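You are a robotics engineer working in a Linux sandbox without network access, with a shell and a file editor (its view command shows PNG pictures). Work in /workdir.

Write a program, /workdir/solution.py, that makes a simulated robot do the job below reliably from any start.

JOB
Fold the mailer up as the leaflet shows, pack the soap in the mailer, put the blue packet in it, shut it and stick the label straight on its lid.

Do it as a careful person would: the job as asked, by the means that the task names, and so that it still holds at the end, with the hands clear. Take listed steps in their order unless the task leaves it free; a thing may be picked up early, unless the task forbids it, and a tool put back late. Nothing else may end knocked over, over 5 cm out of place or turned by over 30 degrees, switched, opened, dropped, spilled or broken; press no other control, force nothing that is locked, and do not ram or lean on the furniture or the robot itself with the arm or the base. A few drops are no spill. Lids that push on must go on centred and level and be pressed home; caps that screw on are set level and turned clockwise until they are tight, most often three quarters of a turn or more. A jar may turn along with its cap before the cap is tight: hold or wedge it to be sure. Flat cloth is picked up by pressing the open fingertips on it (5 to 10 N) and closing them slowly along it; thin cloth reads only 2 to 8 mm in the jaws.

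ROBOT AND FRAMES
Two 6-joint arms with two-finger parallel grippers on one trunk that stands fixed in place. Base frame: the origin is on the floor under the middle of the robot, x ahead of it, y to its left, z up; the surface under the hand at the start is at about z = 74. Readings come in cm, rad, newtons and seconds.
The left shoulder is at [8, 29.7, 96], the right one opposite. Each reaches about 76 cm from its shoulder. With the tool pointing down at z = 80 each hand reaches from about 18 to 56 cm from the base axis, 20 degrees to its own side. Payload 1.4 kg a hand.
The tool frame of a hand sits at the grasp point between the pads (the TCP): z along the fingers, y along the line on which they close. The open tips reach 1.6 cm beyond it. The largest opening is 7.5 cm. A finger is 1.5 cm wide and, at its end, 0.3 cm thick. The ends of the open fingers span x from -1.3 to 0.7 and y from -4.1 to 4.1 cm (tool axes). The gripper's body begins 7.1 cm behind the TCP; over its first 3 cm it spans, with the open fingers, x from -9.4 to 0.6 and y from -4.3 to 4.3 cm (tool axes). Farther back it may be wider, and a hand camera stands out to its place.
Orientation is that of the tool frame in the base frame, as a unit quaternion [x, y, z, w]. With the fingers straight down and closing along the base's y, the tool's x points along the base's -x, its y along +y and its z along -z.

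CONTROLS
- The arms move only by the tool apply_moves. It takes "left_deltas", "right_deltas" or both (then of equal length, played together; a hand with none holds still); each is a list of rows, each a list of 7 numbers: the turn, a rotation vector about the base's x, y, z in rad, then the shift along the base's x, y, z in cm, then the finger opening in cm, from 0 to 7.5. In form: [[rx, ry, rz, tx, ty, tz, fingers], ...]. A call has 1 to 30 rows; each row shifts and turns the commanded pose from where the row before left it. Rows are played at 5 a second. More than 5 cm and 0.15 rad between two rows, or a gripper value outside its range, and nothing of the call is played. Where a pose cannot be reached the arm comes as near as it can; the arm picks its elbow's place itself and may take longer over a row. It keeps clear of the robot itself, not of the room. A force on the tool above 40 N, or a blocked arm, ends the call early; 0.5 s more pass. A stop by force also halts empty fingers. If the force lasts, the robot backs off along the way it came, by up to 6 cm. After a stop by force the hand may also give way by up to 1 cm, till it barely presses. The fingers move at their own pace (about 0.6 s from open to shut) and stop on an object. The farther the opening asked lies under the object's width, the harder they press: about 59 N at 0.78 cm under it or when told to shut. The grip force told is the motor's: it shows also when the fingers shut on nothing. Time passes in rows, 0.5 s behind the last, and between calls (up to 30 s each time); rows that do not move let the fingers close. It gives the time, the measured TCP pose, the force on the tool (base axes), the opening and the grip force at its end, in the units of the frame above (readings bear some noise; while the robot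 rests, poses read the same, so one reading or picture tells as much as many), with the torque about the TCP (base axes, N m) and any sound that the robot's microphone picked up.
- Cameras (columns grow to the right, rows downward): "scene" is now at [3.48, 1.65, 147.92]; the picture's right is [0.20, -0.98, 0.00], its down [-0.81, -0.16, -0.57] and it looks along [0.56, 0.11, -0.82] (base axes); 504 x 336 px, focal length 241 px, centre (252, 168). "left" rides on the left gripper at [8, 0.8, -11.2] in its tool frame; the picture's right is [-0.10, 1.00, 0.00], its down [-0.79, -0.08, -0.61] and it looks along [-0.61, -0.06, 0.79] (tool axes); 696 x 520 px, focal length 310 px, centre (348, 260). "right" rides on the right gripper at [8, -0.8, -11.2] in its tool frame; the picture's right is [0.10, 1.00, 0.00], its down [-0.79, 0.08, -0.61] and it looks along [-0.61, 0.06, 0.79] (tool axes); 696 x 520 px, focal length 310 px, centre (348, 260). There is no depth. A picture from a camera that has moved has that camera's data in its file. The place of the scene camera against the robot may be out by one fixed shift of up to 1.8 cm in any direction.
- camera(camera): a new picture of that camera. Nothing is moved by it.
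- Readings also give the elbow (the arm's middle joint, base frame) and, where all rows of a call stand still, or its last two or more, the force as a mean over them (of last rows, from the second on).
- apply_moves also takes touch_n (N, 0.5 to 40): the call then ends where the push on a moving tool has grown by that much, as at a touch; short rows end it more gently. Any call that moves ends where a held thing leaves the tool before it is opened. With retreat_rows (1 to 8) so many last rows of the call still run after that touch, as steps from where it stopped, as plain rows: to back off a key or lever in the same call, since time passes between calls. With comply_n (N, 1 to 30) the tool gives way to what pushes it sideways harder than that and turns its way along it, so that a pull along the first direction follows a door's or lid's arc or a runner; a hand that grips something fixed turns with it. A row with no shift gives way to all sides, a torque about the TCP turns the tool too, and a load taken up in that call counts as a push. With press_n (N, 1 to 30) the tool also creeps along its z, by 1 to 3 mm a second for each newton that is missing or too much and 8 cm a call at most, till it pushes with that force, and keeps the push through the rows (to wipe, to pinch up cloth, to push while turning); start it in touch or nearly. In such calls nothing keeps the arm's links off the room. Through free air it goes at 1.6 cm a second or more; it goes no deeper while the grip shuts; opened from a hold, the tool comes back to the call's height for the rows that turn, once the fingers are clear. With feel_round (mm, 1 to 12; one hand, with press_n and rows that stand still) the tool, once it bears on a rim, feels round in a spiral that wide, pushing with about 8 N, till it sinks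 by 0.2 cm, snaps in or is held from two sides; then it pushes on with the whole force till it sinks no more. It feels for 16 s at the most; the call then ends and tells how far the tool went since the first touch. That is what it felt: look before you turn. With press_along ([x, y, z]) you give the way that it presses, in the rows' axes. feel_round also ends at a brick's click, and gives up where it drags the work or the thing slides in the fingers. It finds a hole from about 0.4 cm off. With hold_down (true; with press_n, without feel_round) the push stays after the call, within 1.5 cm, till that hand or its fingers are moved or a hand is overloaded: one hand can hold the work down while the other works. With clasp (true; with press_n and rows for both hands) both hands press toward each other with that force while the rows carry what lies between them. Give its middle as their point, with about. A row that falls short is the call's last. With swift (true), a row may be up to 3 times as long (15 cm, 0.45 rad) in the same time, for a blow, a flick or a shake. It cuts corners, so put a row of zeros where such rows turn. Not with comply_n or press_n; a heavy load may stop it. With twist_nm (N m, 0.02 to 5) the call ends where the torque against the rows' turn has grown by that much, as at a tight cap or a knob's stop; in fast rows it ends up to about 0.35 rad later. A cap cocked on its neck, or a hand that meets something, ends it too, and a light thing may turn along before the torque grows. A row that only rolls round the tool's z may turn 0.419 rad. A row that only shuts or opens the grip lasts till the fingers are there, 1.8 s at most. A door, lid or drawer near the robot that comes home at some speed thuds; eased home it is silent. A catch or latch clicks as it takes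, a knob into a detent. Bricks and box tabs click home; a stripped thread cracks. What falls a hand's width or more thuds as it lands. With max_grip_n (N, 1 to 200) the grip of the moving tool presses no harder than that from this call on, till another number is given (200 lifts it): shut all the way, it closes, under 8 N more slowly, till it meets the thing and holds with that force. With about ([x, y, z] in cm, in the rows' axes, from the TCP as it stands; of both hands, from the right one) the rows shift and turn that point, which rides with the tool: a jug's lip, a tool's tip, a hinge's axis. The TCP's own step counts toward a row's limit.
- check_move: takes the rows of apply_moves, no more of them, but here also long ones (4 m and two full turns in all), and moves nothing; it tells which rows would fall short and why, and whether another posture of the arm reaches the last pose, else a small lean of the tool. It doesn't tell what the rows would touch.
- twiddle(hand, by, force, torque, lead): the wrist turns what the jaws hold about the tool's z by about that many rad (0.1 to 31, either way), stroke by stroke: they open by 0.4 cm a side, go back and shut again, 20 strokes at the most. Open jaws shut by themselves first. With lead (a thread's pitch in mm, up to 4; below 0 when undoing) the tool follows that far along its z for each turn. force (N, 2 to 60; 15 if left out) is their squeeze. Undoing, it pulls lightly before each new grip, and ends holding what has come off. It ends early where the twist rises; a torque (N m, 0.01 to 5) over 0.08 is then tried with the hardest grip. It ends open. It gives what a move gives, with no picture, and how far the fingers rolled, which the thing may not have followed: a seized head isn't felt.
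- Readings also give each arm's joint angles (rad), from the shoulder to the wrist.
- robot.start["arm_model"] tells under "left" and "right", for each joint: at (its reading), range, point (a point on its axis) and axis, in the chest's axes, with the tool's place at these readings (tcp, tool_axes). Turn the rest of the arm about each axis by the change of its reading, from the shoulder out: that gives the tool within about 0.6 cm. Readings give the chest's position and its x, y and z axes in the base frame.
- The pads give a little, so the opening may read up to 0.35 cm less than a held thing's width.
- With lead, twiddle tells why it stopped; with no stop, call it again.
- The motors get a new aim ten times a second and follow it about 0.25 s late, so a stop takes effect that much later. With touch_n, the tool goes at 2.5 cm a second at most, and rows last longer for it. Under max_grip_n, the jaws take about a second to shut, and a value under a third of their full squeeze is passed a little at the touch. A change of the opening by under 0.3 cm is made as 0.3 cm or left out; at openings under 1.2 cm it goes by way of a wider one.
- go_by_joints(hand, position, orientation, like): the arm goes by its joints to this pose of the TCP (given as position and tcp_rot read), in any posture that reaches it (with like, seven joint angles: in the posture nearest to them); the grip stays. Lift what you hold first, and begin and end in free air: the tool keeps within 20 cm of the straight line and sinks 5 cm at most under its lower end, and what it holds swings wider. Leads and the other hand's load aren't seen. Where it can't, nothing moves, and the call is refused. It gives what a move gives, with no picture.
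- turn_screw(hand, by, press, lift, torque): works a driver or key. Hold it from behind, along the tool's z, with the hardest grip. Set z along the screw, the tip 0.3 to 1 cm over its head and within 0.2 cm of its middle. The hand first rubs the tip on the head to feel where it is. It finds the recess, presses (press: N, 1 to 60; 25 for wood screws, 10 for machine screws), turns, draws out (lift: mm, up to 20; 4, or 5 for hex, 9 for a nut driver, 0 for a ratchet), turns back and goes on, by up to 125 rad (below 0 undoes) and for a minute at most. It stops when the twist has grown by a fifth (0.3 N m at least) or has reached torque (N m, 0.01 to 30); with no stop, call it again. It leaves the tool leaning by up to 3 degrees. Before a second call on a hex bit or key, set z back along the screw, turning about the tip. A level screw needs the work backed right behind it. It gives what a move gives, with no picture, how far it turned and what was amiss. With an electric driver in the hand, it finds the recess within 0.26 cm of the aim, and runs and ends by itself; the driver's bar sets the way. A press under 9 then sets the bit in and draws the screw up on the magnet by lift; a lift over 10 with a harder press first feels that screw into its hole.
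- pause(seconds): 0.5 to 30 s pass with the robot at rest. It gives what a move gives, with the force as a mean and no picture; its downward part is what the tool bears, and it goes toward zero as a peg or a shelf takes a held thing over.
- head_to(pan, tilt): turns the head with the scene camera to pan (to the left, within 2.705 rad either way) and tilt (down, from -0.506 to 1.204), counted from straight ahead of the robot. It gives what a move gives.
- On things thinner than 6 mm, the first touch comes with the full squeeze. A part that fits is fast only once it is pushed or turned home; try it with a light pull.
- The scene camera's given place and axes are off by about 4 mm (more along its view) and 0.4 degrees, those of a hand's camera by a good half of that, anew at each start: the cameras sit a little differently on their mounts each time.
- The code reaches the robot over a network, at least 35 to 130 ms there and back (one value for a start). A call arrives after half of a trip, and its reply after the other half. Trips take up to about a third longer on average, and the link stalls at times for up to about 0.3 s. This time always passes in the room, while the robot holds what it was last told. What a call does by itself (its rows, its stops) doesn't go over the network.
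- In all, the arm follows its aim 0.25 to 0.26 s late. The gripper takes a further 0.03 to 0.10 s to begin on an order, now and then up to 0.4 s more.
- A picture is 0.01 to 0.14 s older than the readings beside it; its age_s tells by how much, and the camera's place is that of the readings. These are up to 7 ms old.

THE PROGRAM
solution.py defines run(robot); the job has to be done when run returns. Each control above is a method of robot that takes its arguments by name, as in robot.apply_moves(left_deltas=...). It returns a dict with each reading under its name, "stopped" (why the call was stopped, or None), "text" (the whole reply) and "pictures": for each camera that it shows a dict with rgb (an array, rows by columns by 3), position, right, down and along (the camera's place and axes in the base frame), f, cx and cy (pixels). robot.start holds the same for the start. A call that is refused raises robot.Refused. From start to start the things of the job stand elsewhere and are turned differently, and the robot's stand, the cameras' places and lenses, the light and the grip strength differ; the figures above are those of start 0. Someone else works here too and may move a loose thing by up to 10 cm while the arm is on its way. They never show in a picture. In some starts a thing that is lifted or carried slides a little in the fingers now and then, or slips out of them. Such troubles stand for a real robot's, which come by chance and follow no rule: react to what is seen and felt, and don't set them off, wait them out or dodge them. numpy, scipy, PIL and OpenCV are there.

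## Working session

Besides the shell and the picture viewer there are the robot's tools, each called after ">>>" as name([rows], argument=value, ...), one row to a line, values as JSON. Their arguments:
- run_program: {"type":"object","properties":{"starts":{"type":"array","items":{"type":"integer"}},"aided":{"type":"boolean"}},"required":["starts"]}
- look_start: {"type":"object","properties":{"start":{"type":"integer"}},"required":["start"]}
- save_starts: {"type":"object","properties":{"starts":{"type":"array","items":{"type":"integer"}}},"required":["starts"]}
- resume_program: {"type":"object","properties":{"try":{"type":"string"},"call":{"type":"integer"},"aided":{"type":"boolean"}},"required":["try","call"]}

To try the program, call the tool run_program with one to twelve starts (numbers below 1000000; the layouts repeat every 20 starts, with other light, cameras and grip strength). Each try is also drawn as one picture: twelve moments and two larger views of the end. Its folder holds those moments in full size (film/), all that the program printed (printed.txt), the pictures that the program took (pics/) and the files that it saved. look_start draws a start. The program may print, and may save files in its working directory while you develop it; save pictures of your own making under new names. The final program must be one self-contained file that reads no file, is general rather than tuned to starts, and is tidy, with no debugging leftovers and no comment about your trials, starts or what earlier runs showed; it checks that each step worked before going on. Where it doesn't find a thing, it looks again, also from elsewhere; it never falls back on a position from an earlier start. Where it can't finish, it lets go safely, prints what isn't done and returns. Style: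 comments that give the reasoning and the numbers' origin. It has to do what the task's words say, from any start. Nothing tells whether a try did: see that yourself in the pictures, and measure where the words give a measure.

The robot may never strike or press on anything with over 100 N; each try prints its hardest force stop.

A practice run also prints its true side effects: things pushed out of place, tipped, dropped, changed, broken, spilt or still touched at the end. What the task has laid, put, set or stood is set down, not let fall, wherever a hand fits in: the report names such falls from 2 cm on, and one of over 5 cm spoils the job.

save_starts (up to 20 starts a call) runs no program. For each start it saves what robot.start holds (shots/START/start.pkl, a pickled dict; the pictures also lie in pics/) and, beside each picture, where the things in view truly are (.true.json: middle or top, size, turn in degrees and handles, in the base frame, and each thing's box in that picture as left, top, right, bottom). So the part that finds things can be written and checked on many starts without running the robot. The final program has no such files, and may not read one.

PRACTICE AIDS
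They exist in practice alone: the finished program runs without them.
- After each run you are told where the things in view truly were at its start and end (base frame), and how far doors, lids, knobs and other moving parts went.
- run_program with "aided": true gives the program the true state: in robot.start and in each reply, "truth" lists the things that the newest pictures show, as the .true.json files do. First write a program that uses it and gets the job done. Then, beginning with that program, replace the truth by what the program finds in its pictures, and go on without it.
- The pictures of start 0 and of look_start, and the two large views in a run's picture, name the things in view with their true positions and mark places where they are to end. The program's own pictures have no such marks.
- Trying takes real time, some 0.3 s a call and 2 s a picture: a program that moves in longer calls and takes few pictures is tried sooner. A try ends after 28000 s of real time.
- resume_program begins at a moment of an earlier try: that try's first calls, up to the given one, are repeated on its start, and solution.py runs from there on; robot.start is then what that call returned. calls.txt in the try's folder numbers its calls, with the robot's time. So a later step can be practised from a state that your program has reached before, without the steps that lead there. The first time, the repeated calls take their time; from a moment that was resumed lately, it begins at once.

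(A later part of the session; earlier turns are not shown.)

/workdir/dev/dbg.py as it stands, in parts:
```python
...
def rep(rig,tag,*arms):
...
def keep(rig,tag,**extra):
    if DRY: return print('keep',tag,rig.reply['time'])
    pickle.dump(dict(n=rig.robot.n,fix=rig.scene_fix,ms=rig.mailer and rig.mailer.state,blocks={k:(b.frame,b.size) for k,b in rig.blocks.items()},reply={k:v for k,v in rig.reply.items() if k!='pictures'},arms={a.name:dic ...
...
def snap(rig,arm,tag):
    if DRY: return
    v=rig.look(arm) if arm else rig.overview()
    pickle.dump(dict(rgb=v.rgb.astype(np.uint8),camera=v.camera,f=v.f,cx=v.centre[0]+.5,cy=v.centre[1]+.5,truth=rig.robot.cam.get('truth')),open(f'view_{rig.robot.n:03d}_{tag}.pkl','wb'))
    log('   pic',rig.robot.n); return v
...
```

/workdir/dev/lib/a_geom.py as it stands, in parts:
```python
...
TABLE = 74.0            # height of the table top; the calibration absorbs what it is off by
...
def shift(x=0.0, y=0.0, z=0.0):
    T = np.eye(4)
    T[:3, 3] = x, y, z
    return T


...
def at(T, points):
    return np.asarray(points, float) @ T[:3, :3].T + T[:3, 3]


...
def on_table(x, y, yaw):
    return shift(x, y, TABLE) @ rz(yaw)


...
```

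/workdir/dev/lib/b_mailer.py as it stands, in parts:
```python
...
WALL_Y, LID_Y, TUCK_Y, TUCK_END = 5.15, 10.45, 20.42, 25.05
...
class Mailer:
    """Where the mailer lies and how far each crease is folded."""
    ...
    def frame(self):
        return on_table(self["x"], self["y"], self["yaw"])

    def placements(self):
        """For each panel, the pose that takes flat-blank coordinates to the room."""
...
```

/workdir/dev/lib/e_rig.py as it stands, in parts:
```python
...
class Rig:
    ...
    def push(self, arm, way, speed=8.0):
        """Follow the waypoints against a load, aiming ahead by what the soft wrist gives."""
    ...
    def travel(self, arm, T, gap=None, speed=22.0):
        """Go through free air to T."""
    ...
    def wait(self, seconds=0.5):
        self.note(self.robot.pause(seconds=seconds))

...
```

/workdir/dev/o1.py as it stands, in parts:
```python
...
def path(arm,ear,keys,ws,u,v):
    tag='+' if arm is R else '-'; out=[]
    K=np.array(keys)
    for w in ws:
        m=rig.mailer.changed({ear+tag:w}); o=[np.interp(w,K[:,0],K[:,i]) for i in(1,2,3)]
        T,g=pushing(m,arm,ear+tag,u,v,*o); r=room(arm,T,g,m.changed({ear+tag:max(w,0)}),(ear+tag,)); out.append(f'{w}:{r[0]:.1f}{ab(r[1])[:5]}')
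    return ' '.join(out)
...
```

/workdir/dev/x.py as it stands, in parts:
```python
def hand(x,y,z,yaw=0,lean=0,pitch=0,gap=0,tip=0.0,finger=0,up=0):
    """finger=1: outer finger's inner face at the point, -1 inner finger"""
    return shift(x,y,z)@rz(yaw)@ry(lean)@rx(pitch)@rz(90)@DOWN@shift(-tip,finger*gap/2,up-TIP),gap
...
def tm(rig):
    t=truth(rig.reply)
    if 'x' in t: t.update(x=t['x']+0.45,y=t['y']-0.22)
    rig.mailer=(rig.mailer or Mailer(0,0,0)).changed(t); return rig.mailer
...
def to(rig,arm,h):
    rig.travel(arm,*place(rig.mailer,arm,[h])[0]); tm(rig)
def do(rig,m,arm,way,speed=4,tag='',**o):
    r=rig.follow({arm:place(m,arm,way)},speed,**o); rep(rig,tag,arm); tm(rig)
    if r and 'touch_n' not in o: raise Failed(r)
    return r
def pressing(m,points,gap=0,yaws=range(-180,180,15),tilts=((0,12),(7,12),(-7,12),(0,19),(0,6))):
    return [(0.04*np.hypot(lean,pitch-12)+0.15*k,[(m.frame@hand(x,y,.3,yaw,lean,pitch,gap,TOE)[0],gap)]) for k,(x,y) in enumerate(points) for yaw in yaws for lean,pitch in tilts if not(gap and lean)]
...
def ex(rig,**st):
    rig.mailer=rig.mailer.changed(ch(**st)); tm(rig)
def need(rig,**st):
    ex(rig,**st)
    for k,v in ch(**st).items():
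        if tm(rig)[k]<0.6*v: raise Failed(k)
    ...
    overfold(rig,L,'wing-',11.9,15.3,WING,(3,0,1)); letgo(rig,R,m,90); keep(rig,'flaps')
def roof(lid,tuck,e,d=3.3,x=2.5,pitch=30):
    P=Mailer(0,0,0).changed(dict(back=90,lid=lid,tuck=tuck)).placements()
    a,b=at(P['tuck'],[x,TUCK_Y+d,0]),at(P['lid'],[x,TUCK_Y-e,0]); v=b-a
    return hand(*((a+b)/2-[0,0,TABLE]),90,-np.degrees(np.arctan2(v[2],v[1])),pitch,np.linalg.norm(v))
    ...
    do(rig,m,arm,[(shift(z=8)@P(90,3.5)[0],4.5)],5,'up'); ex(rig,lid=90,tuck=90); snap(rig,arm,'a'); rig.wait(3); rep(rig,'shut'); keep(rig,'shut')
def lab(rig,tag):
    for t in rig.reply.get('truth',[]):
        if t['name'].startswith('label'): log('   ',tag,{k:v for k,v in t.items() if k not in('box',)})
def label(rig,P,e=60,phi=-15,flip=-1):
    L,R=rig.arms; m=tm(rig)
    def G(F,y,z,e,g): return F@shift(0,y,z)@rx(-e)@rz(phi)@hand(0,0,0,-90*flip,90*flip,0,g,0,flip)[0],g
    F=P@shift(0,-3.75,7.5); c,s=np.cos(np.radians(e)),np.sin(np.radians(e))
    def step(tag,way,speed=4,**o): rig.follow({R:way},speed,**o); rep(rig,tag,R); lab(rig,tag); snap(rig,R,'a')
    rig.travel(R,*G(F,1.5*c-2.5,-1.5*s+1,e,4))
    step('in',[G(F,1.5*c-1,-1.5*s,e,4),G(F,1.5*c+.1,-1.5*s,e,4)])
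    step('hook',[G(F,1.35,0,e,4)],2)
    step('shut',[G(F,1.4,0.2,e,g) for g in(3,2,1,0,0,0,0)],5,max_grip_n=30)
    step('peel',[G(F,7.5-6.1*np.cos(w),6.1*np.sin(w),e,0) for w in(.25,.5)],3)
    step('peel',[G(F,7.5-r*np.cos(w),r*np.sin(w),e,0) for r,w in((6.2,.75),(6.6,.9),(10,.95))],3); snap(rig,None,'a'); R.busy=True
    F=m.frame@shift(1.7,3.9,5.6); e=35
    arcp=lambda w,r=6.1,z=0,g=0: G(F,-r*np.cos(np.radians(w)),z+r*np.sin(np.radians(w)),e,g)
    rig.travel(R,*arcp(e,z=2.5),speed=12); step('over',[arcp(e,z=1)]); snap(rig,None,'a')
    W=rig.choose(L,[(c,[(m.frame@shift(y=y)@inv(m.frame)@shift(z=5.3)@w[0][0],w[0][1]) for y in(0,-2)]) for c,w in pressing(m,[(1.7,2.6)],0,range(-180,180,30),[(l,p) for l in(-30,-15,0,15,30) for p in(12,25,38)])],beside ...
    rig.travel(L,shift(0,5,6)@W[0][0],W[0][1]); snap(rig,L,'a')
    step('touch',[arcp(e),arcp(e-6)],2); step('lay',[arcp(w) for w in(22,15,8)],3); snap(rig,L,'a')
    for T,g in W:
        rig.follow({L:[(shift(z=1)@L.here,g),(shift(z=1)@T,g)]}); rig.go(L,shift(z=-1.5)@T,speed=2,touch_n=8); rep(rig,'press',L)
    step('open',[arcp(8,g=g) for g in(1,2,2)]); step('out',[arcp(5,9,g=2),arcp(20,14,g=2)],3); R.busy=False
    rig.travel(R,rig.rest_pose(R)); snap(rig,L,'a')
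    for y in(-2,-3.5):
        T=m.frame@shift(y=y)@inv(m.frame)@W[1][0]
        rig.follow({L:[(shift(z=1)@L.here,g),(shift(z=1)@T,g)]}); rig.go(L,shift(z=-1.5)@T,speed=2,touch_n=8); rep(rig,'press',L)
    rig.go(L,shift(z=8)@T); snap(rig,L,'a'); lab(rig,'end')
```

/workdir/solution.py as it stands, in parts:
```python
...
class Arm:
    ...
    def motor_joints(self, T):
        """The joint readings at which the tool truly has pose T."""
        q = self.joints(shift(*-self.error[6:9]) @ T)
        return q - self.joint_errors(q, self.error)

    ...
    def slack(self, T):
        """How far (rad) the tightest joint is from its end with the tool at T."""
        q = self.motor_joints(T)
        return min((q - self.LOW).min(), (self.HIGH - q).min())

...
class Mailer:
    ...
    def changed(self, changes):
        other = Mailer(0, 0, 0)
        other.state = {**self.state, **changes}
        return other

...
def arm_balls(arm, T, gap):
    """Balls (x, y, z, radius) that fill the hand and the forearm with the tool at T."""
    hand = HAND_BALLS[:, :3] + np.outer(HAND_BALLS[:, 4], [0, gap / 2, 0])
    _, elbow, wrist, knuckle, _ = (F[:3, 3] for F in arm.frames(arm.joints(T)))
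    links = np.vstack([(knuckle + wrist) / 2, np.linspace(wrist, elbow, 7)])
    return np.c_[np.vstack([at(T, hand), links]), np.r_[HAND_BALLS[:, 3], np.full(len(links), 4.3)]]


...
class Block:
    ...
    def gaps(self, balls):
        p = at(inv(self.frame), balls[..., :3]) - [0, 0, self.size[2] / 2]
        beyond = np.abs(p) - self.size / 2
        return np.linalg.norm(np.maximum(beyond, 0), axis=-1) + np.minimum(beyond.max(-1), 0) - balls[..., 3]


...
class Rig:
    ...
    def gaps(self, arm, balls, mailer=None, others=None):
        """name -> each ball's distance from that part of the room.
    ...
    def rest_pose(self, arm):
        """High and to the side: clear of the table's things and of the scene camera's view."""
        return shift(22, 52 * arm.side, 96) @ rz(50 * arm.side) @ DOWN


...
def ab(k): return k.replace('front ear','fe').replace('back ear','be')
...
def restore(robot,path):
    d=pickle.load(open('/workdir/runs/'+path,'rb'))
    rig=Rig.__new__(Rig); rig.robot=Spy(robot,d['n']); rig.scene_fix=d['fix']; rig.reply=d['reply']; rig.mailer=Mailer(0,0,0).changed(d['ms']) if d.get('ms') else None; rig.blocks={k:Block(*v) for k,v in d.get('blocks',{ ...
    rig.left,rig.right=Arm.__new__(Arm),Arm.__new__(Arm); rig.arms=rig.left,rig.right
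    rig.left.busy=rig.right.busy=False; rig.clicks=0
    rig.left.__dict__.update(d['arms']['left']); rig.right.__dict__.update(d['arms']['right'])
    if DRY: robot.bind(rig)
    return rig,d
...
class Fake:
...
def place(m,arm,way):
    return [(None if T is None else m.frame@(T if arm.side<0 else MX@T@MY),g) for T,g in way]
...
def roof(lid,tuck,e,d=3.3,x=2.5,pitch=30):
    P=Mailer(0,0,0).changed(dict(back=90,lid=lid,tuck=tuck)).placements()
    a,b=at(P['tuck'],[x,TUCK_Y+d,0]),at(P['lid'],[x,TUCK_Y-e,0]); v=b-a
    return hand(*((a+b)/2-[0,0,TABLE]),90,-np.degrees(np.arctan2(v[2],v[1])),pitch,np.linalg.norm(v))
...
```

```bash
cd /workdir; dev/lg 70 200
```

```text
runs/048_start3
603 in l:e[-0.1,-0.2,0.0] 0.5 F[-1,1,0] g3.99 | x=39.7 y=4.5 yaw=-91 rim-=80 inner-=99 side-=90 back=89 front=90 rim+=80 be+=89
606 pinch l:e[-0.1,-0.2,0.1] 0.3 F[0,0,1] g0.22 |
607 down l:e[-0.1,-0.2,0.5] 1.0 F[-3,0,4] g0.23 |
617 wing+ r:e[0.7,-0.1,-0.2] 3.1 F[5,1,-1] g0.0 | yaw=-93 wing+=17 side+=90 inner+=99
620 wing+ r:e[0.4,-0.2,0.1] 2.6 F[2,-1,0] g0.0 | wing+=69 fe+=89
623 wing+ r:e[-0.3,-0.5,-0.4] 1.5 F[0,-1,0] g0.0 | wing+=109
625 wing+ r:e[-0.4,-0.3,-0.4] 0.8 F[-2,0,0] g0.0 | wing+=146
   pic 292
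636 up | wing+=86
644 tuck r:e[1.4,0.1,0.8] 4.1 F[4,-1,0] g0.0 | tuck=19 lid=2
650 tuck r:e[1.8,0.4,1.4] 5.6 F[2,-1,5] g0.0 | tuck=48
655 tuck r:e[1.6,1.3,1.5] 5.5 F[1,0,5] g0.0 | tuck=96
658 tuck r:e[0.8,1.0,0.8] 2.9 F[-2,-1,5] g0.0 | tuck=140
   pic 319
668 up | tuck=82
KEEP tuck call 321
669 up l:e[-0.0,-0.2,0.2] 1.0 F[0,-1,0] g0.22 |
670 open l:e[-0.0,-0.2,0.2] 0.8 F[0,-1,1] g3.02 |
672 out l:e[0.0,-0.1,0.2] 0.4 F[-2,-1,0] g3.02 |
680 pinch r:e[0.1,0.2,-0.0] 0.4 F[-1,1,0] g0.26 |
681 carry r:e[0.4,0.4,0.2] 0.9 F[1,-1,5] g0.26 | yaw=-91
687 wing- l:e[0.4,-0.2,-0.0] 1.1 F[3,0,0] g0.03 | x=39.1 wing-=6
690 wing- l:e[0.5,0.4,0.1] 1.6 F[3,2,0] g0.03 | wing-=64
692 wing- l:e[-0.1,0.2,-0.2] 1.0 F[0,2,2] g0.04 | wing-=112 lid=-1
695 wing- l:e[-0.2,0.0,-0.2] 0.7 F[-1,1,0] g0.04 | wing-=146
   pic 340
706 up | wing-=86
707 open r:e[0.2,0.3,-0.1] 0.4 F[0,0,0] g2.96 |
709 letgo r:e[0.4,0.2,-0.1] 0.4 F[1,0,0] g2.96 |
KEEP flaps call 344
714 at r:e[-0.0,0.2,-0.0] 0.4 F[1,0,3] g4.37 | tuck=112
715 lid5 r:e[0.1,0.3,0.0] 0.4 F[2,0,2] g3.58 | tuck=115 lid=4
716 lid15 r:e[0.5,0.3,0.1] 1.2 F[-2,-1,2] g3.65 | tuck=117 lid=8 back=91
718 lid25 r:e[0.8,0.4,0.3] 1.8 F[3,0,3] g3.77 | tuck=121 lid=14
   pic 350
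719 lid35 r:e[1.0,0.5,0.4] 2.4 F[3,2,4] g3.78 | tuck=127 lid=22
720 lid45 r:e[0.9,0.5,0.5] 2.2 F[1,-1,3] g3.78 | tuck=128 lid=33
722 lid55 r:e[1.0,0.6,0.7] 2.6 F[1,-1,4] g3.95 | tuck=131 lid=40
723 lid63 r:e[1.9,0.9,1.3] 5.5 F[2,-1,5] g4.08 | tuck=128 lid=33
   pic 355
725 lid70 r:e[2.0,1.0,1.7] 6.0 F[2,0,6] g4.22 | tuck=122 lid=37
728 lid74 r:e[1.9,0.9,0.6] 5.0 F[1,-2,5] g4.38 | x=36.1 y=4.9 lid=16 tuck=116
729 lid82 r:e[2.1,0.9,1.1] 5.4 F[0,-1,13] g4.36 | lid=18 tuck=120
730 lid90 r:e[2.7,0.9,1.6] 7.1 F[-1,-4,18] g4.37 | tilt=7 z=0.7 lid=28
731 home r:e[3.5,0.8,1.9] 9.4 F[1,-3,17] g4.4 | tilt=18 z=1.6 lid=42
   pic 361
740 up r:e[0.0,0.0,-0.3] 1.0 F[0,-1,-3] g4.36 | x=33.0 y=4.1 tilt=2 z=3.9 lid=10 tuck=108
   pic 364
744 shut | be-=89
KEEP shut call 365
    flaps(rig); shut(rig,R); need(rig,lid=120)
                             ~~~~^^^^^^^^^^^^^
  File "solution.py", line 1035, in need
    if tm(rig)[k]<0.6*v: raise Failed(k)
                         ^^^^^^^^^^^^^^^
<run_path>.Failed: lid
```

```bash
cd /workdir; cat dev/sheet.py; ls runs/048_start3/pics/*.png runs/048_start3/film
```

```text
import sys,glob,os
from PIL import Image,ImageDraw
# usage: sheet.py run out cols scale [names...]   (hand pictures are turned upright)
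run=glob.glob(f'/workdir/runs/{int(sys.argv[1]):03d}_*')[0]; out=sys.argv[2]; cols=int(sys.argv[3]); sc=float(sys.argv[4])
fs=[]
for n in sys.argv[5:]: fs+=sorted(glob.glob(f'{run}/pics/{n}*.png'))
if not sys.argv[5:]: fs=[f for f in sorted(glob.glob(f'{run}/pics/*.png')) if '/000_' not in f]
ims=[Image.open(f) for f in fs]
w=int(max(i.width for i in ims)*sc);h=int(max(i.height for i in ims)*sc)
W=Image.new('RGB',(w*cols,h*((len(fs)+cols-1)//cols)))
for i,(f,im) in enumerate(zip(fs,ims)):
    if 'scene' not in f: im=im.rotate(180)
    k=min(w/im.width,h/im.height); im=im.resize((int(im.width*k),int(im.height*k)),Image.LANCZOS)
    ImageDraw.Draw(im).text((3,3),os.path.basename(f),fill=(255,255,0)); W.paste(im,(w*(i%cols),h*(i//cols)))
W.save('/workdir/v/'+out+'.png'); print([os.path.basename(f) for f in fs])
runs/048_start3/pics/328_left.png
runs/048_start3/pics/347_scene.png
runs/048_start3/pics/375_scene.png
runs/048_start3/pics/397_scene.png
runs/048_start3/pics/407_right.png
runs/048_start3/pics/412_right.png
runs/048_start3/pics/418_right.png
runs/048_start3/pics/422_right.png

runs/048_start3/film:
00_596s.png
01_631s.png
02_631s.png
03_632s.png
04_665s.png
05_665s.png
06_665s.png
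07_701s.png
08_701s.png
09_740s.png
10_740s.png
11_744s.png
```

```bash
cd /workdir; python3 dev/sheet.py 48 s 3 0.62 397 407 412 418 422
```

```text
['397_scene.png', '407_right.png', '412_right.png', '418_right.png', '422_right.png']
```

View /workdir/v/s.png

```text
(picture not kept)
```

```bash
cd /workdir
cat > dev/o7.py <<'E'
import sys; sys.path.insert(0,'/workdir')
import solution as s
from solution import *
s.DRY=True
rig,d=restore(Fake(),'048_start3/keep_flaps.pkl'); L,R=rig.arms
m0=rig.mailer
Lb=arm_balls(L,rig.rest_pose(L),0)
for x,y,yaw in((39,4,-90),(39,4,-110),(37,0,-100),(39,-2,-90),(35,4,-120)):
    m=m0.changed(dict(x=x,y=y,yaw=yaw))
    for p in(20,35,50):
        o=[]
        for w in(0,40,60,78):
            T,g=place(m,R,[roof(w,140,2.4,2.4,1.5,p)])[0]
            G=rig.gaps(R,arm_balls(R,T,g),m.changed(dict(lid=w,tuck=140)),Lb); G.pop('tuck'); G.pop('lid'); k=min(G,key=lambda k:G[k].min())
            q=R.motor_joints(T); j=np.minimum(q-R.LOW,R.HIGH-q).argmin()
            o.append(f'{R.slack(T):5.2f}q{j+1} {ab(k)[:6]:>6}:{G[k].min():4.1f}')
        print(x,y,yaw,p,' | '.join(o))
E
python3 dev/o7.py
```

```text
39 4 -90 20 -0.38q3  wing+: 4.6 |  1.09q4  wing+: 4.6 |  0.92q3  front: 3.2 |  0.74q3  trunk:-1.8
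39 4 -90 35  0.11q4  wing+: 3.2 |  1.05q3  wing+: 3.2 |  0.71q3  front: 3.2 |  0.47q4  trunk:-2.1
39 4 -90 50  0.56q5  wing+: 2.0 |  0.87q3  wing+: 2.0 |  0.57q3  wing+: 2.0 |  0.17q4  trunk:-2.9
39 4 -110 20  0.15q4  wing+: 4.6 |  1.01q4  wing+: 4.6 |  1.03q5  front: 3.2 |  0.71q5  trunk:-1.0
39 4 -110 35  0.69q4  wing+: 3.2 |  1.05q3  wing+: 3.2 |  0.86q3  front: 3.2 |  0.79q3  trunk:-2.8
39 4 -110 50  0.70q5  wing+: 2.0 |  0.78q3  wing+: 2.0 |  0.63q3  wing+: 2.0 |  0.33q4  trunk:-4.2
37 0 -100 20  0.12q4  wing+: 4.6 |  1.11q3  wing+: 4.6 |  0.82q3  front: 3.2 |  0.69q3  trunk:-3.2
37 0 -100 35  0.51q4  wing+: 3.2 |  0.85q3  wing+: 3.2 |  0.57q3  front: 3.2 |  0.47q3  trunk:-4.0
37 0 -100 50  0.59q5  wing+: 2.0 |  0.64q3  wing+: 2.0 |  0.40q3  wing+: 2.0 |  0.05q4  trunk:-4.7
39 -2 -90 20 -0.31q4  wing+: 4.6 |  1.08q3  wing+: 4.6 |  0.69q3  front: 3.2 |  0.51q3  trunk:-2.1
39 -2 -90 35  0.16q4  wing+: 3.2 |  0.89q3  wing+: 3.2 |  0.52q3  front: 3.2 |  0.29q4  trunk:-2.5
39 -2 -90 50  0.48q4  wing+: 2.0 |  0.74q3  wing+: 2.0 |  0.42q3  wing+: 2.0 |  0.01q4  trunk:-3.5
35 4 -120 20  0.53q4  wing+: 4.6 |  0.95q4  wing+: 4.6 |  0.91q5  trunk: 0.3 |  0.58q5  trunk:-4.0
35 4 -120 35  0.92q5  wing+: 3.2 |  0.99q3  wing+: 3.2 |  0.92q3  trunk: 1.1 |  0.66q5  trunk:-5.2
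35 4 -120 50  0.85q5  wing+: 2.0 |  0.69q3  wing+: 2.0 |  0.63q3  trunk: 0.1 |  0.52q4  trunk:-6.2
```

```bash
cd /workdir; python3 - <<'E'
s=open('dev/x.py').read()
a=s.index('def roof('); b=s.index('def lab(')
s=s[:a]+'''def wedge(lid,lean,gap=1.85,e=2.3,pitch=40,x=1.5):
    P=Mailer(0,0,0).changed(dict(back=90,lid=lid)).placements()['lid']
    return hand(*(at(P,[x,TUCK_Y-e,0])-[0,0,TABLE]),90,lean,pitch,gap,0,1)
def shut(rig,arm):
    m=tm(rig); b=25; T,_=wedge(0,b)
    to(rig,arm,(shift(0,.7,4.5)@T,3.4)); do(rig,m,arm,[(T,3.4)],5,'at'); snap(rig,arm,'a')
    do(rig,m,arm,[(None,0)]*6,5,'pinch',max_grip_n=22); snap(rig,arm,'a')
    for ws in((10,20),(30,40),(50,60),(68,76)):
        ms=[m.changed(dict(x=m['x']+(41.5-m['x'])*w/76)) for w in ws]
        rig.push(arm,[(k.frame@wedge(w,b-w)[0],0) for k,w in zip(ms,ws)],6); rep(rig,f'lid{ws[1]}',arm); snap(rig,arm,'a')
    m=ms[1]; ex(rig,lid=76,tuck=100,x=41.5)
    do(rig,m,arm,[wedge(76,b-76),wedge(78,-48,2.6),wedge(80,-42,3.4),wedge(81,-35,4.2)],5,'open'); snap(rig,arm,'a')
    do(rig,m,arm,[wedge(84,-20,4.5,pitch=25),wedge(88,-15,4.5,pitch=15)],5,'down')
    do(rig,m,arm,[wedge(97,-15,4.5,pitch=15)],1,'home',touch_n=12); snap(rig,arm,'a'); rig.wait(5)
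    do(rig,m,arm,[(shift(z=8)@wedge(90,-15,4.5,pitch=15)[0],4.5)],5,'up'); ex(rig,lid=90,tuck=90); snap(rig,arm,'a'); rig.wait(3); rep(rig,'shut'); keep(rig,'shut')
'''+s[b:]
open('dev/x.py','w').write(s)
E
cat > dev/e.py <<'E'
@guarded
def run(robot):
    rig,d=restore(robot,'048_start3/keep_flaps.pkl'); L,R=rig.arms
    shut(rig,R); need(rig,lid=120)
    label(rig,on_table(54.75,-26.32,-86))
E
dev/dry
```

```text
Traceback (most recent call last):
  File "<string>", line 2, in <module>
    import solution as s; s.DRY=True; s.run(s.Fake())
  File "/workdir/solution.py", line 947, in g
    try: f(robot)
  File "/workdir/solution.py", line 1228, in run
    shut(rig,R); need(rig,lid=120)
  File "/workdir/solution.py", line 1187, in shut
    to(rig,arm,(shift(0,.7,4.5)@T,3.4)); do(rig,m,arm,[(T,3.4)],5,'at'); snap(rig,arm,'a')
  File "/workdir/solution.py", line 974, in to
    rig.travel(arm,*place(rig.mailer,arm,[h])[0]); tm(rig)
  File "/workdir/solution.py", line 734, in travel
    raise Failed(f"a place is out of the {arm.name} hand's reach")
solution.Failed: a place is out of the right hand's reach
```

>>> resume_program(try="048_start3", call=344, aided=true)

```text
start 3: the program ran to its end; ended at 709 s after 0 calls; force stops 0; side effects: none; picture: runs/049_start3/film.png
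truly, at the start (base frame, cm): mailer middle [37.1, 0.1, 74.1], turned -84.0 degrees; soap middle [57.1, 25.3, 74.9], turned -99.0 degrees; mailer inside top [37.5, 0.1, 74.3], turned -84.0 degrees; blue packet middle [35.8, 36.7, 74.8], turned -66.0 degrees; label middle [54.3, -26.1, 81.5], turned -86.0 degrees; mailer right front ear middle [30.6, -11.9, 74.1], turned to -0.0 degrees (shut 90.0, open 0.0); mailer right outer wall middle [38.3, -11.8, 74.1], turned to -0.0 degrees (shut 90.0, open 0.0); mailer front wall middle [29.3, -0.7, 74.1], turned to 0.0 degrees (shut 90.0, open 0.0); mailer right wall top middle [38.7, -14.8, 74.1], turned to -0.0 degrees (shut 90.0, open 0.0); mailer right inner wall middle [39.0, -17.7, 74.1], turned to 0.0 degrees (shut 90.0, open 0.0); mailer right back ear middle [45.9, -10.2, 74.1], turned to 0.0 degrees (shut 90.0, open 0.0); mailer left inner wall middle [35.2, 17.9, 74.1], turned to -0.0 degrees (shut 90.0, open 0.0); mailer back wall middle [44.8, 0.9, 74.1], turned to -0.0 degrees (shut 90.0, open 0.0); mailer left wall top middle [35.5, 15.0, 74.1], turned to -0.0 degrees (shut 90.0, open 0.0); mailer left outer wall middle [35.8, 12.0, 74.1], turned to -0.0 degrees (shut 90.0, open 0.0); mailer left front ear middle [28.3, 10.4, 74.1], turned to -0.0 degrees (shut 90.0, open 0.0)
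truly, at the end (base frame, cm): mailer middle [39.2, 4.3, 74.1], turned -90.0 degrees; soap middle [39.2, 1.6, 75.2], turned -89.0 degrees; mailer inside top [39.6, 4.3, 74.3], turned -90.0 degrees; blue packet middle [39.9, 8.1, 75.1], turned -177.0 degrees; label middle [54.3, -26.1, 81.5], turned -86.0 degrees; mailer left lid wing middle [42.7, 12.6, 84.6], turned to 85.8 degrees (shut 90.0, open 0.0); mailer right wall top middle [39.2, -4.7, 79.5], turned to 80.5 degrees (shut 90.0, open 0.0); mailer right front ear middle [36.2, -4.7, 76.7], turned to 89.4 degrees (shut 90.0, open 0.0); mailer front wall middle [34.0, 4.3, 76.8], turned to 89.3 degrees (shut 90.0, open 0.0); mailer right inner wall middle [39.2, -4.4, 77.0], turned to 98.6 degrees (shut 90.0, open 0.0); mailer right outer wall middle [39.2, -5.1, 76.8], turned to 89.5 degrees (shut 90.0, open 0.0); mailer right lid wing middle [42.6, -4.1, 84.6], turned to 85.9 degrees (shut 90.0, open 0.0); mailer left wall top middle [39.2, 13.3, 79.5], turned to 79.7 degrees (shut 90.0, open 0.0); mailer right back ear middle [42.1, -4.7, 76.7], turned to 89.4 degrees (shut 90.0, open 0.0); mailer left back ear middle [42.2, 13.3, 76.7], turned to 89.4 degrees (shut 90.0, open 0.0); mailer left outer wall middle [39.2, 13.6, 76.8], turned to 89.6 degrees (shut 90.0, open 0.0)
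truly, parts that move: mailer right front ear turns from 90 (shut) to 0 (open) degrees: -0 at the start, -0 to 89.5 on the way, 89.4 at the end; mailer right outer wall turns from 90 (shut) to 0 (open) degrees: -0 at the start, -0 to 89.6 on the way, 89.5 at the end; mailer front wall turns from 90 (shut) to 0 (open) degrees: 0 at the start, 0 to 90.6 on the way, 89.3 at the end; mailer right wall top turns from 90 (shut) to 0 (open) degrees: -0 at the start, -0 to 80.5 on the way, 80.5 at the end; mailer right inner wall turns from 90 (shut) to 0 (open) degrees: 0 at the start, 0 to 98.6 on the way, 98.6 at the end; mailer right back ear turns from 90 (shut) to 0 (open) degrees: 0 at the start, 0 to 89.5 on the way, 89.4 at the end; mailer left inner wall turns from 90 (shut) to 0 (open) degrees: -0 at the start, -0 to 99.4 on the way, 99.4 at the end; mailer back wall turns from 90 (shut) to 0 (open) degrees: -0 at the start, -0 to 90.3 on the way, 89.9 at the end
```

```bash
cd /workdir; dev/lg 70 230
```

```text
runs/049_start3
  File "solution.py", line 974, in to
    rig.travel(arm,*place(rig.mailer,arm,[h])[0]); tm(rig)
    ~~~~~~~~~~^^^^^^^^^^^^^^^^^^^^^^^^^^^^^^^^^^^
  File "solution.py", line 734, in travel
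    raise Failed(f"a place is out of the {arm.name} hand's reach")
<run_path>.Failed: a place is out of the right hand's reach
```

```bash
cd /workdir; sed -i 's/e=2.3,pitch=40,x=1.5/e=2.3,pitch=48,x=1.5/; s/m=tm(rig); b=25; T,_=wedge/m=tm(rig); b=24; T,_=wedge/' dev/x.py; dev/dry
```

```text
Traceback (most recent call last):
  File "<string>", line 2, in <module>
    import solution as s; s.DRY=True; s.run(s.Fake())
  File "/workdir/solution.py", line 947, in g
    try: f(robot)
  File "/workdir/solution.py", line 1229, in run
    label(rig,on_table(54.75,-26.32,-86))
  File "/workdir/solution.py", line 1215, in label
    rig.travel(L,shift(0,5,6)@W[0][0],W[0][1]); snap(rig,L,'a')
  File "/workdir/solution.py", line 734, in travel
    raise Failed(f"a place is out of the {arm.name} hand's reach")
solution.Failed: a place is out of the left hand's reach
keep shut 35
```

```bash
cd /workdir; python3 - <<'E'
s=open('dev/x.py').read()
s=s.replace("w[0][1]) for y in(0,-2)]) for c,w in pressing(m,[(1.7,2.6)]","w[0][1]) for y in(0,-2)]+[(shift(0,5,11.3)@w[0][0],0)]) for c,w in pressing(m,[(1.7,2.6)]")
s=s.replace("arcp(20,14,g=2)])\n    rig.travel(L","arcp(20,14,g=2)])[:2]\n    rig.travel(L")
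open('dev/x.py','w').write(s)
E
dev/dry
```

```text
Traceback (most recent call last):
  File "<string>", line 2, in <module>
    import solution as s; s.DRY=True; s.run(s.Fake())
  File "/workdir/solution.py", line 947, in g
    try: f(robot)
  File "/workdir/solution.py", line 1229, in run
    label(rig,on_table(54.75,-26.32,-86))
  File "/workdir/solution.py", line 1214, in label
    W=rig.choose(L,[(c,[(m.frame@shift(y=y)@inv(m.frame)@shift(z=5.3)@w[0][0],w[0][1]) for y in(0,-2)]+[(shift(0,5,11.3)@w[0][0],0)]) for c,w in pressing(m,[(1.7,2.6)],0,range(-180,180,30),[(l,p) for 
  File "/workdir/solution.py", line 675, in choose
    raise Failed(f"no room for the {arm.name} hand")
solution.Failed: no room for the left hand
keep shut 35
```

>>> resume_program(try="048_start3", call=344, aided=true)

```text
start 3: the program ran to its end; ended at 763 s after 41 calls; force stops 0; side effects: none; picture: runs/050_start3/film.png
truly, at the start (base frame, cm): mailer middle [37.1, 0.1, 74.1], turned -84.0 degrees; soap middle [57.1, 25.3, 74.9], turned -99.0 degrees; mailer inside top [37.5, 0.1, 74.3], turned -84.0 degrees; blue packet middle [35.8, 36.7, 74.8], turned -66.0 degrees; label middle [54.3, -26.1, 81.5], turned -86.0 degrees; mailer right front ear middle [30.6, -11.9, 74.1], turned to -0.0 degrees (shut 90.0, open 0.0); mailer right outer wall middle [38.3, -11.8, 74.1], turned to -0.0 degrees (shut 90.0, open 0.0); mailer front wall middle [29.3, -0.7, 74.1], turned to 0.0 degrees (shut 90.0, open 0.0); mailer right wall top middle [38.7, -14.8, 74.1], turned to -0.0 degrees (shut 90.0, open 0.0); mailer right inner wall middle [39.0, -17.7, 74.1], turned to 0.0 degrees (shut 90.0, open 0.0); mailer right back ear middle [45.9, -10.2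, 74.1], turned to 0.0 degrees (shut 90.0, open 0.0); mailer left inner wall middle [35.2, 17.9, 74.1], turned to -0.0 degrees (shut 90.0, open 0.0); mailer back wall middle [44.8, 0.9, 74.1], turned to -0.0 degrees (shut 90.0, open 0.0); mailer left wall top middle [35.5, 15.0, 74.1], turned to -0.0 degrees (shut 90.0, open 0.0); mailer left outer wall middle [35.8, 12.0, 74.1], turned to -0.0 degrees (shut 90.0, open 0.0); mailer left front ear middle [28.3, 10.4, 74.1], turned to -0.0 degrees (shut 90.0, open 0.0)
truly, at the end (base frame, cm): mailer middle [40.4, 4.5, 74.1], turned -91.0 degrees; soap middle [42.7, 2.0, 75.2], turned -92.0 degrees; label middle [54.3, -26.1, 81.5], turned -86.0 degrees; mailer tuck flap middle [36.6, 4.6, 83.2], turned to 103.7 degrees (shut 90.0, open 0.0); mailer lid middle [41.5, 4.5, 82.4], turned to 53.4 degrees (shut 90.0, open 0.0); mailer left lid wing middle [40.5, 12.8, 80.9], turned to 87.7 degrees (shut 90.0, open 0.0); mailer left wall top middle [40.6, 13.6, 79.5], turned to 79.8 degrees (shut 90.0, open 0.0); mailer right lid wing middle [40.1, -3.7, 80.9], turned to 87.7 degrees (shut 90.0, open 0.0); mailer left outer wall middle [40.6, 13.9, 76.8], turned to 89.6 degrees (shut 90.0, open 0.0); mailer left inner wall middle [40.6, 13.2, 77.0], turned to 99.3 degrees (shut 90.0, open 0.0); mailer front wall middle [35.2, 4.7, 76.8], turned to 89.2 degrees (shut 90.0, open 0.0); mailer right wall top middle [40.2, -4.5, 79.5], turned to 80.6 degrees (shut 90.0, open 0.0); mailer left front ear middle [37.7, 13.6, 76.7], turned to 89.4 degrees (shut 90.0, open 0.0); mailer right front ear middle [37.2, -4.4, 76.7], turned to 89.4 degrees (shut 90.0, open 0.0); mailer right inner wall middle [40.2, -4.1, 77.0], turned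 to 98.5 degrees (shut 90.0, open 0.0); mailer right outer wall middle [40.2, -4.8, 76.8], turned to 89.5 degrees (shut 90.0, open 0.0)
truly, parts that move: mailer right front ear turns from 90 (shut) to 0 (open) degrees: -0 at the start, -0 to 89.4 on the way, 89.4 at the end; mailer right outer wall turns from 90 (shut) to 0 (open) degrees: -0 at the start, -0 to 89.5 on the way, 89.5 at the end; mailer front wall turns from 90 (shut) to 0 (open) degrees: 0 at the start, 0 to 90.8 on the way, 89.2 at the end; mailer right wall top turns from 90 (shut) to 0 (open) degrees: -0 at the start, -0 to 80.6 on the way, 80.6 at the end; mailer right inner wall turns from 90 (shut) to 0 (open) degrees: 0 at the start, 0 to 98.6 on the way, 98.5 at the end; mailer right back ear turns from 90 (shut) to 0 (open) degrees: 0 at the start, 0 to 0 on the way, 0 at the end; mailer left inner wall turns from 90 (shut) to 0 (open) degrees: -0 at the start, -0 to 99.4 on the way, 99.3 at the end; mailer back wall turns from 90 (shut) to 0 (open) degrees: -0 at the start, -0 to 91.1 on the way, 89.8 at the end
```

```bash
cd /workdir; dev/lg 70 230
```

```text
runs/050_start3
714 at r:e[-0.3,0.3,0.6] 2.1 F[2,0,4] g3.38 | x=39.2 y=4.3 yaw=-90 tuck=120 lid=6 wing-=86 wing+=86 rim-=80 be-=89 side-=90 inner-=99 back=90 rim+=80 fe-=89
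   pic 347
719 pinch r:e[0.5,0.4,0.0] 1.3 F[0,-2,0] g0.46 | x=35.6 tilt=13 z=1.1 tuck=172 lid=-4 inner+=98 front=89
   pic 349
724 lid20 r:e[0.1,1.1,1.5] 3.7 F[-1,-4,13] g0.46 | tilt=6 z=0.6 lid=3
   pic 355
730 lid40 r:e[1.4,2.4,2.3] 8.2 F[-1,4,8] g0.46 | x=36.3 tilt=23 z=2.0 lid=47
   pic 362
736 lid60 r:e[1.0,1.7,2.2] 6.4 F[-4,-1,6] g0.46 | x=37.4 tilt=37 z=3.0 lid=83 wing+=88 side+=90 wing-=88
   pic 369
   !! right trunk -0.8 push:if self.go(arm, shift(*0.9 * np.clip(giv
   !! right trunk -0.7 push:if self.go(arm, shift(*0.9 * np.clip(giv
   !! right trunk -0.7 push:if self.go(arm, shift(*0.9 * np.clip(giv
743 lid76 r:e[1.1,1.5,3.0] 8.1 F[-3,-1,7] g0.47 | x=39.6 tilt=17 z=1.4
   pic 376
746 open r:e[1.0,0.7,1.0] 3.7 F[0,-3,4] g4.22 | x=40.6 tilt=0 z=-0.1 tuck=121 lid=70
   pic 378
749 down r:e[1.3,0.9,0.7] 3.2 F[1,-1,3] g4.5 | tuck=109 lid=79
752 home r:e[0.0,0.0,0.0] 0.0 F[-1,0,1] g4.52 | tuck=113 lid=85 stopped in row 7 (right hand): the force on the tool changed by as muc
   pic 381
760 up r:e[-0.1,-0.1,-0.4] 0.6 F[0,1,0] g4.52 | tuck=104 lid=53 fe+=89
   pic 384
763 shut |
KEEP shut call 385
    shut(rig,R); need(rig,lid=120)
                 ~~~~^^^^^^^^^^^^^
  File "solution.py", line 1035, in need
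    if tm(rig)[k]<0.6*v: raise Failed(k)
                         ^^^^^^^^^^^^^^^
<run_path>.Failed: lid
```

```bash
cd /workdir; python3 dev/sheet.py 50 s 4 0.5
```

```text
['406_right.png', '408_right.png', '414_right.png', '421_right.png', '428_right.png', '435_right.png', '438_right.png', '441_right.png', '444_right.png']
```

View /workdir/v/s.png

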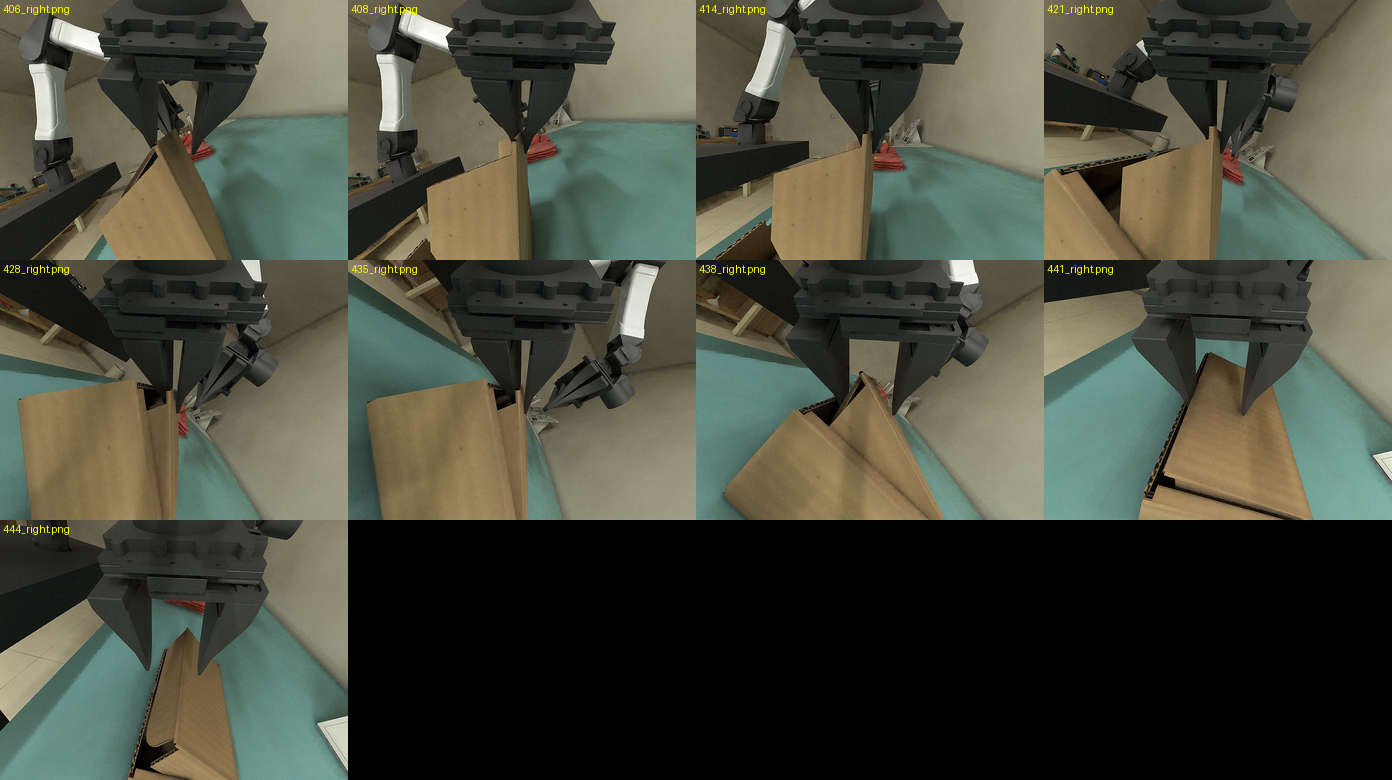

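```bash
cd /workdir; python3 - <<'E'
s=open('dev/x.py').read()
a=s.index('def shut('); b=s.index('def lab(')
s=s[:a]+'''def shut(rig,arm):
    m=tm(rig); T,_=wedge(-2,20,3.4)
    to(rig,arm,(shift(0,.5,4.5)@T,3.4)); do(rig,m,arm,[(T,3.4)],5,'at')
    do(rig,m,arm,[wedge(0,3+17*t,.5+2.9*t) for t in(.8,.6,.4,.2,0)]+[(None,0)]*5,5,'pinch',max_grip_n=40); snap(rig,arm,'a'); rig.wait(4)
    for ws in((10,20),(30,40,50)):
        do(rig,m,arm,[(wedge(w,3-w,.5)[0],0) for w in ws],6,f'lid{ws[-1]}')
    for w,g in((58,1.0),(66,1.7),(76,2.4)): do(rig,m,arm,[wedge(w,-45,g)],4,f'lid{w}')
    snap(rig,arm,'a'); ex(rig,lid=76,tuck=100)
    do(rig,m,arm,[wedge(77,-38,2.9),wedge(77,-30,3.4,pitch=40),wedge(78,-15,5,pitch=30),wedge(80,2,5,pitch=15)],6,'open'); snap(rig,arm,'a')
    do(rig,m,arm,[wedge(88,2,5,pitch=15)],4,'down')
    for w in(91,93,95,97):
        do(rig,m,arm,[wedge(w,2,5,pitch=15),(None,None)],1,f'home{w}')
        if arm.force[2]>22: break
    snap(rig,arm,'a'); rig.wait(5)
    do(rig,m,arm,[(shift(z=8)@wedge(90,2,5,pitch=15)[0],5)],5,'up'); ex(rig,lid=90,tuck=90); snap(rig,arm,'a'); rig.wait(3); rep(rig,'shut'); keep(rig,'shut')
'''+s[b:]
open('dev/x.py','w').write(s)
E
dev/dry
```

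```text
keep shut 41
   !! right arm -0.2 step:def step(tag,way,speed=4,**o): rig.follo
   !! right trunk -0.2 step:def step(tag,way,speed=4,**o): rig.follo
```

>>> resume_program(try="048_start3", call=344, aided=true)

```text
start 3: the program ran to its end; ended at 756 s after 24 calls; force stops 0; side effects: none; picture: runs/051_start3/film.png
truly, at the start (base frame, cm): mailer middle [37.1, 0.1, 74.1], turned -84.0 degrees; soap middle [57.1, 25.3, 74.9], turned -99.0 degrees; mailer inside top [37.5, 0.1, 74.3], turned -84.0 degrees; blue packet middle [35.8, 36.7, 74.8], turned -66.0 degrees; label middle [54.3, -26.1, 81.5], turned -86.0 degrees; mailer right front ear middle [30.6, -11.9, 74.1], turned to -0.0 degrees (shut 90.0, open 0.0); mailer right outer wall middle [38.3, -11.8, 74.1], turned to -0.0 degrees (shut 90.0, open 0.0); mailer front wall middle [29.3, -0.7, 74.1], turned to 0.0 degrees (shut 90.0, open 0.0); mailer right wall top middle [38.7, -14.8, 74.1], turned to -0.0 degrees (shut 90.0, open 0.0); mailer right inner wall middle [39.0, -17.7, 74.1], turned to 0.0 degrees (shut 90.0, open 0.0); mailer right back ear middle [45.9, -10.2, 74.1], turned to 0.0 degrees (shut 90.0, open 0.0); mailer left inner wall middle [35.2, 17.9, 74.1], turned to -0.0 degrees (shut 90.0, open 0.0); mailer back wall middle [44.8, 0.9, 74.1], turned to -0.0 degrees (shut 90.0, open 0.0); mailer left wall top middle [35.5, 15.0, 74.1], turned to -0.0 degrees (shut 90.0, open 0.0); mailer left outer wall middle [35.8, 12.0, 74.1], turned to -0.0 degrees (shut 90.0, open 0.0); mailer left front ear middle [28.3, 10.4, 74.1], turned to -0.0 degrees (shut 90.0, open 0.0)
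truly, at the end (base frame, cm): mailer middle [39.1, 4.2, 74.1], turned -92.0 degrees; soap middle [39.2, 1.6, 75.2], turned -90.0 degrees; label middle [54.3, -26.1, 81.5], turned -86.0 degrees; mailer tuck flap middle [34.9, 4.4, 82.5], turned to 103.5 degrees (shut 90.0, open 0.0); mailer lid middle [39.9, 4.2, 82.1], turned to 56.9 degrees (shut 90.0, open 0.0); mailer left lid wing middle [39.1, 12.5, 80.5], turned to 87.8 degrees (shut 90.0, open 0.0); mailer left wall top middle [39.4, 13.2, 79.5], turned to 79.7 degrees (shut 90.0, open 0.0); mailer right lid wing middle [38.6, -4.0, 80.5], turned to 87.8 degrees (shut 90.0, open 0.0); mailer left outer wall middle [39.4, 13.6, 76.8], turned to 89.6 degrees (shut 90.0, open 0.0); mailer front wall middle [33.9, 4.4, 76.8], turned to 89.4 degrees (shut 90.0, open 0.0); mailer right wall top middle [38.8, -4.8, 79.5], turned to 80.6 degrees (shut 90.0, open 0.0); mailer right inner wall middle [38.8, -4.4, 77.0], turned to 98.6 degrees (shut 90.0, open 0.0); mailer back wall middle [44.2, 4.1, 76.8], turned to 91.3 degrees (shut 90.0, open 0.0); folded red t-shirt middle [41.9, 55.5, 77.1], turned -89.0 degrees; folded red t-shirt middle [42.2, 55.9, 75.0], turned -91.0 degrees; label feeder middle [58.8, -25.8, 77.7], turned -86.0 degrees
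truly, parts that move: mailer right front ear turns from 90 (shut) to 0 (open) degrees: -0 at the start, -0 to 89.4 on the way, 89.4 at the end; mailer right outer wall turns from 90 (shut) to 0 (open) degrees: -0 at the start, -0 to 89.5 on the way, 89.5 at the end; mailer front wall turns from 90 (shut) to 0 (open) degrees: 0 at the start, 0 to 89.4 on the way, 89.4 at the end; mailer right wall top turns from 90 (shut) to 0 (open) degrees: -0 at the start, -0 to 80.6 on the way, 80.6 at the end; mailer right inner wall turns from 90 (shut) to 0 (open) degrees: 0 at the start, 0 to 98.6 on the way, 98.6 at the end; mailer right back ear turns from 90 (shut) to 0 (open) degrees: 0 at the start, 0 to 0 on the way, 0 at the end; mailer left inner wall turns from 90 (shut) to 0 (open) degrees: -0 at the start, -0 to 99.4 on the way, 99.4 at the end; mailer back wall turns from 90 (shut) to 0 (open) degrees: -0 at the start, -0 to 91.5 on the way, 91.3 at the end
```

```bash
cd /workdir; dev/lg 90 230 | grep -v '^   pic'
```

```text
runs/051_start3
714 at r:e[-0.2,0.4,0.4] 1.2 F[1,0,4] g3.37 | x=39.2 y=4.3 yaw=-90 tuck=118 lid=6 wing-=86 wing+=86 rim-=80 be-=89 side-=90 inner-=99 rim+=80 back=90 fe-=89
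719 pinch r:e[0.0,0.4,0.5] 1.4 F[0,-1,3] g0.5 | tuck=172 lid=-1
726 lid20 r:e[-0.0,0.4,0.5] 1.8 F[0,0,5] g0.5 | lid=17 inner+=99 front=89
728 lid50 r:e[0.2,0.5,0.4] 1.8 F[0,0,3] g0.49 | x=39.8 lid=48
730 lid58 r:e[0.7,0.6,1.1] 3.4 F[-2,-2,4] g1.05 | tuck=161
732 lid66 r:e[0.9,0.6,1.4] 4.1 F[-1,0,4] g1.54 | tuck=152 lid=54 wing-=88
733 lid76 r:e[0.8,0.5,1.3] 3.8 F[1,0,3] g2.23 | tuck=138 lid=66 wing+=88
737 open r:e[1.0,0.6,0.1] 3.1 F[0,0,3] g4.99 | x=39.2 tuck=103 lid=76 side+=90
738 down r:e[1.0,0.6,0.2] 3.1 F[1,0,3] g4.99 | lid=86 fe+=89
740 home91 r:e[1.0,0.6,0.2] 3.1 F[1,1,3] g4.99 | lid=89
741 home93 r:e[0.9,0.6,0.2] 3.0 F[-1,0,4] g4.99 | lid=92
742 home95 r:e[0.9,0.6,0.4] 3.0 F[1,0,6] g4.99 |
744 home97 r:e[0.9,0.6,0.6] 2.9 F[0,0,13] g4.98 |
752 up r:e[0.2,-0.0,-0.4] 0.7 F[0,0,-1] g4.98 | lid=57
756 shut |
KEEP shut call 368
    shut(rig,R); need(rig,lid=120)
                 ~~~~^^^^^^^^^^^^^
  File "solution.py", line 1035, in need
    if tm(rig)[k]<0.6*v: raise Failed(k)
                         ^^^^^^^^^^^^^^^
<run_path>.Failed: lid
```

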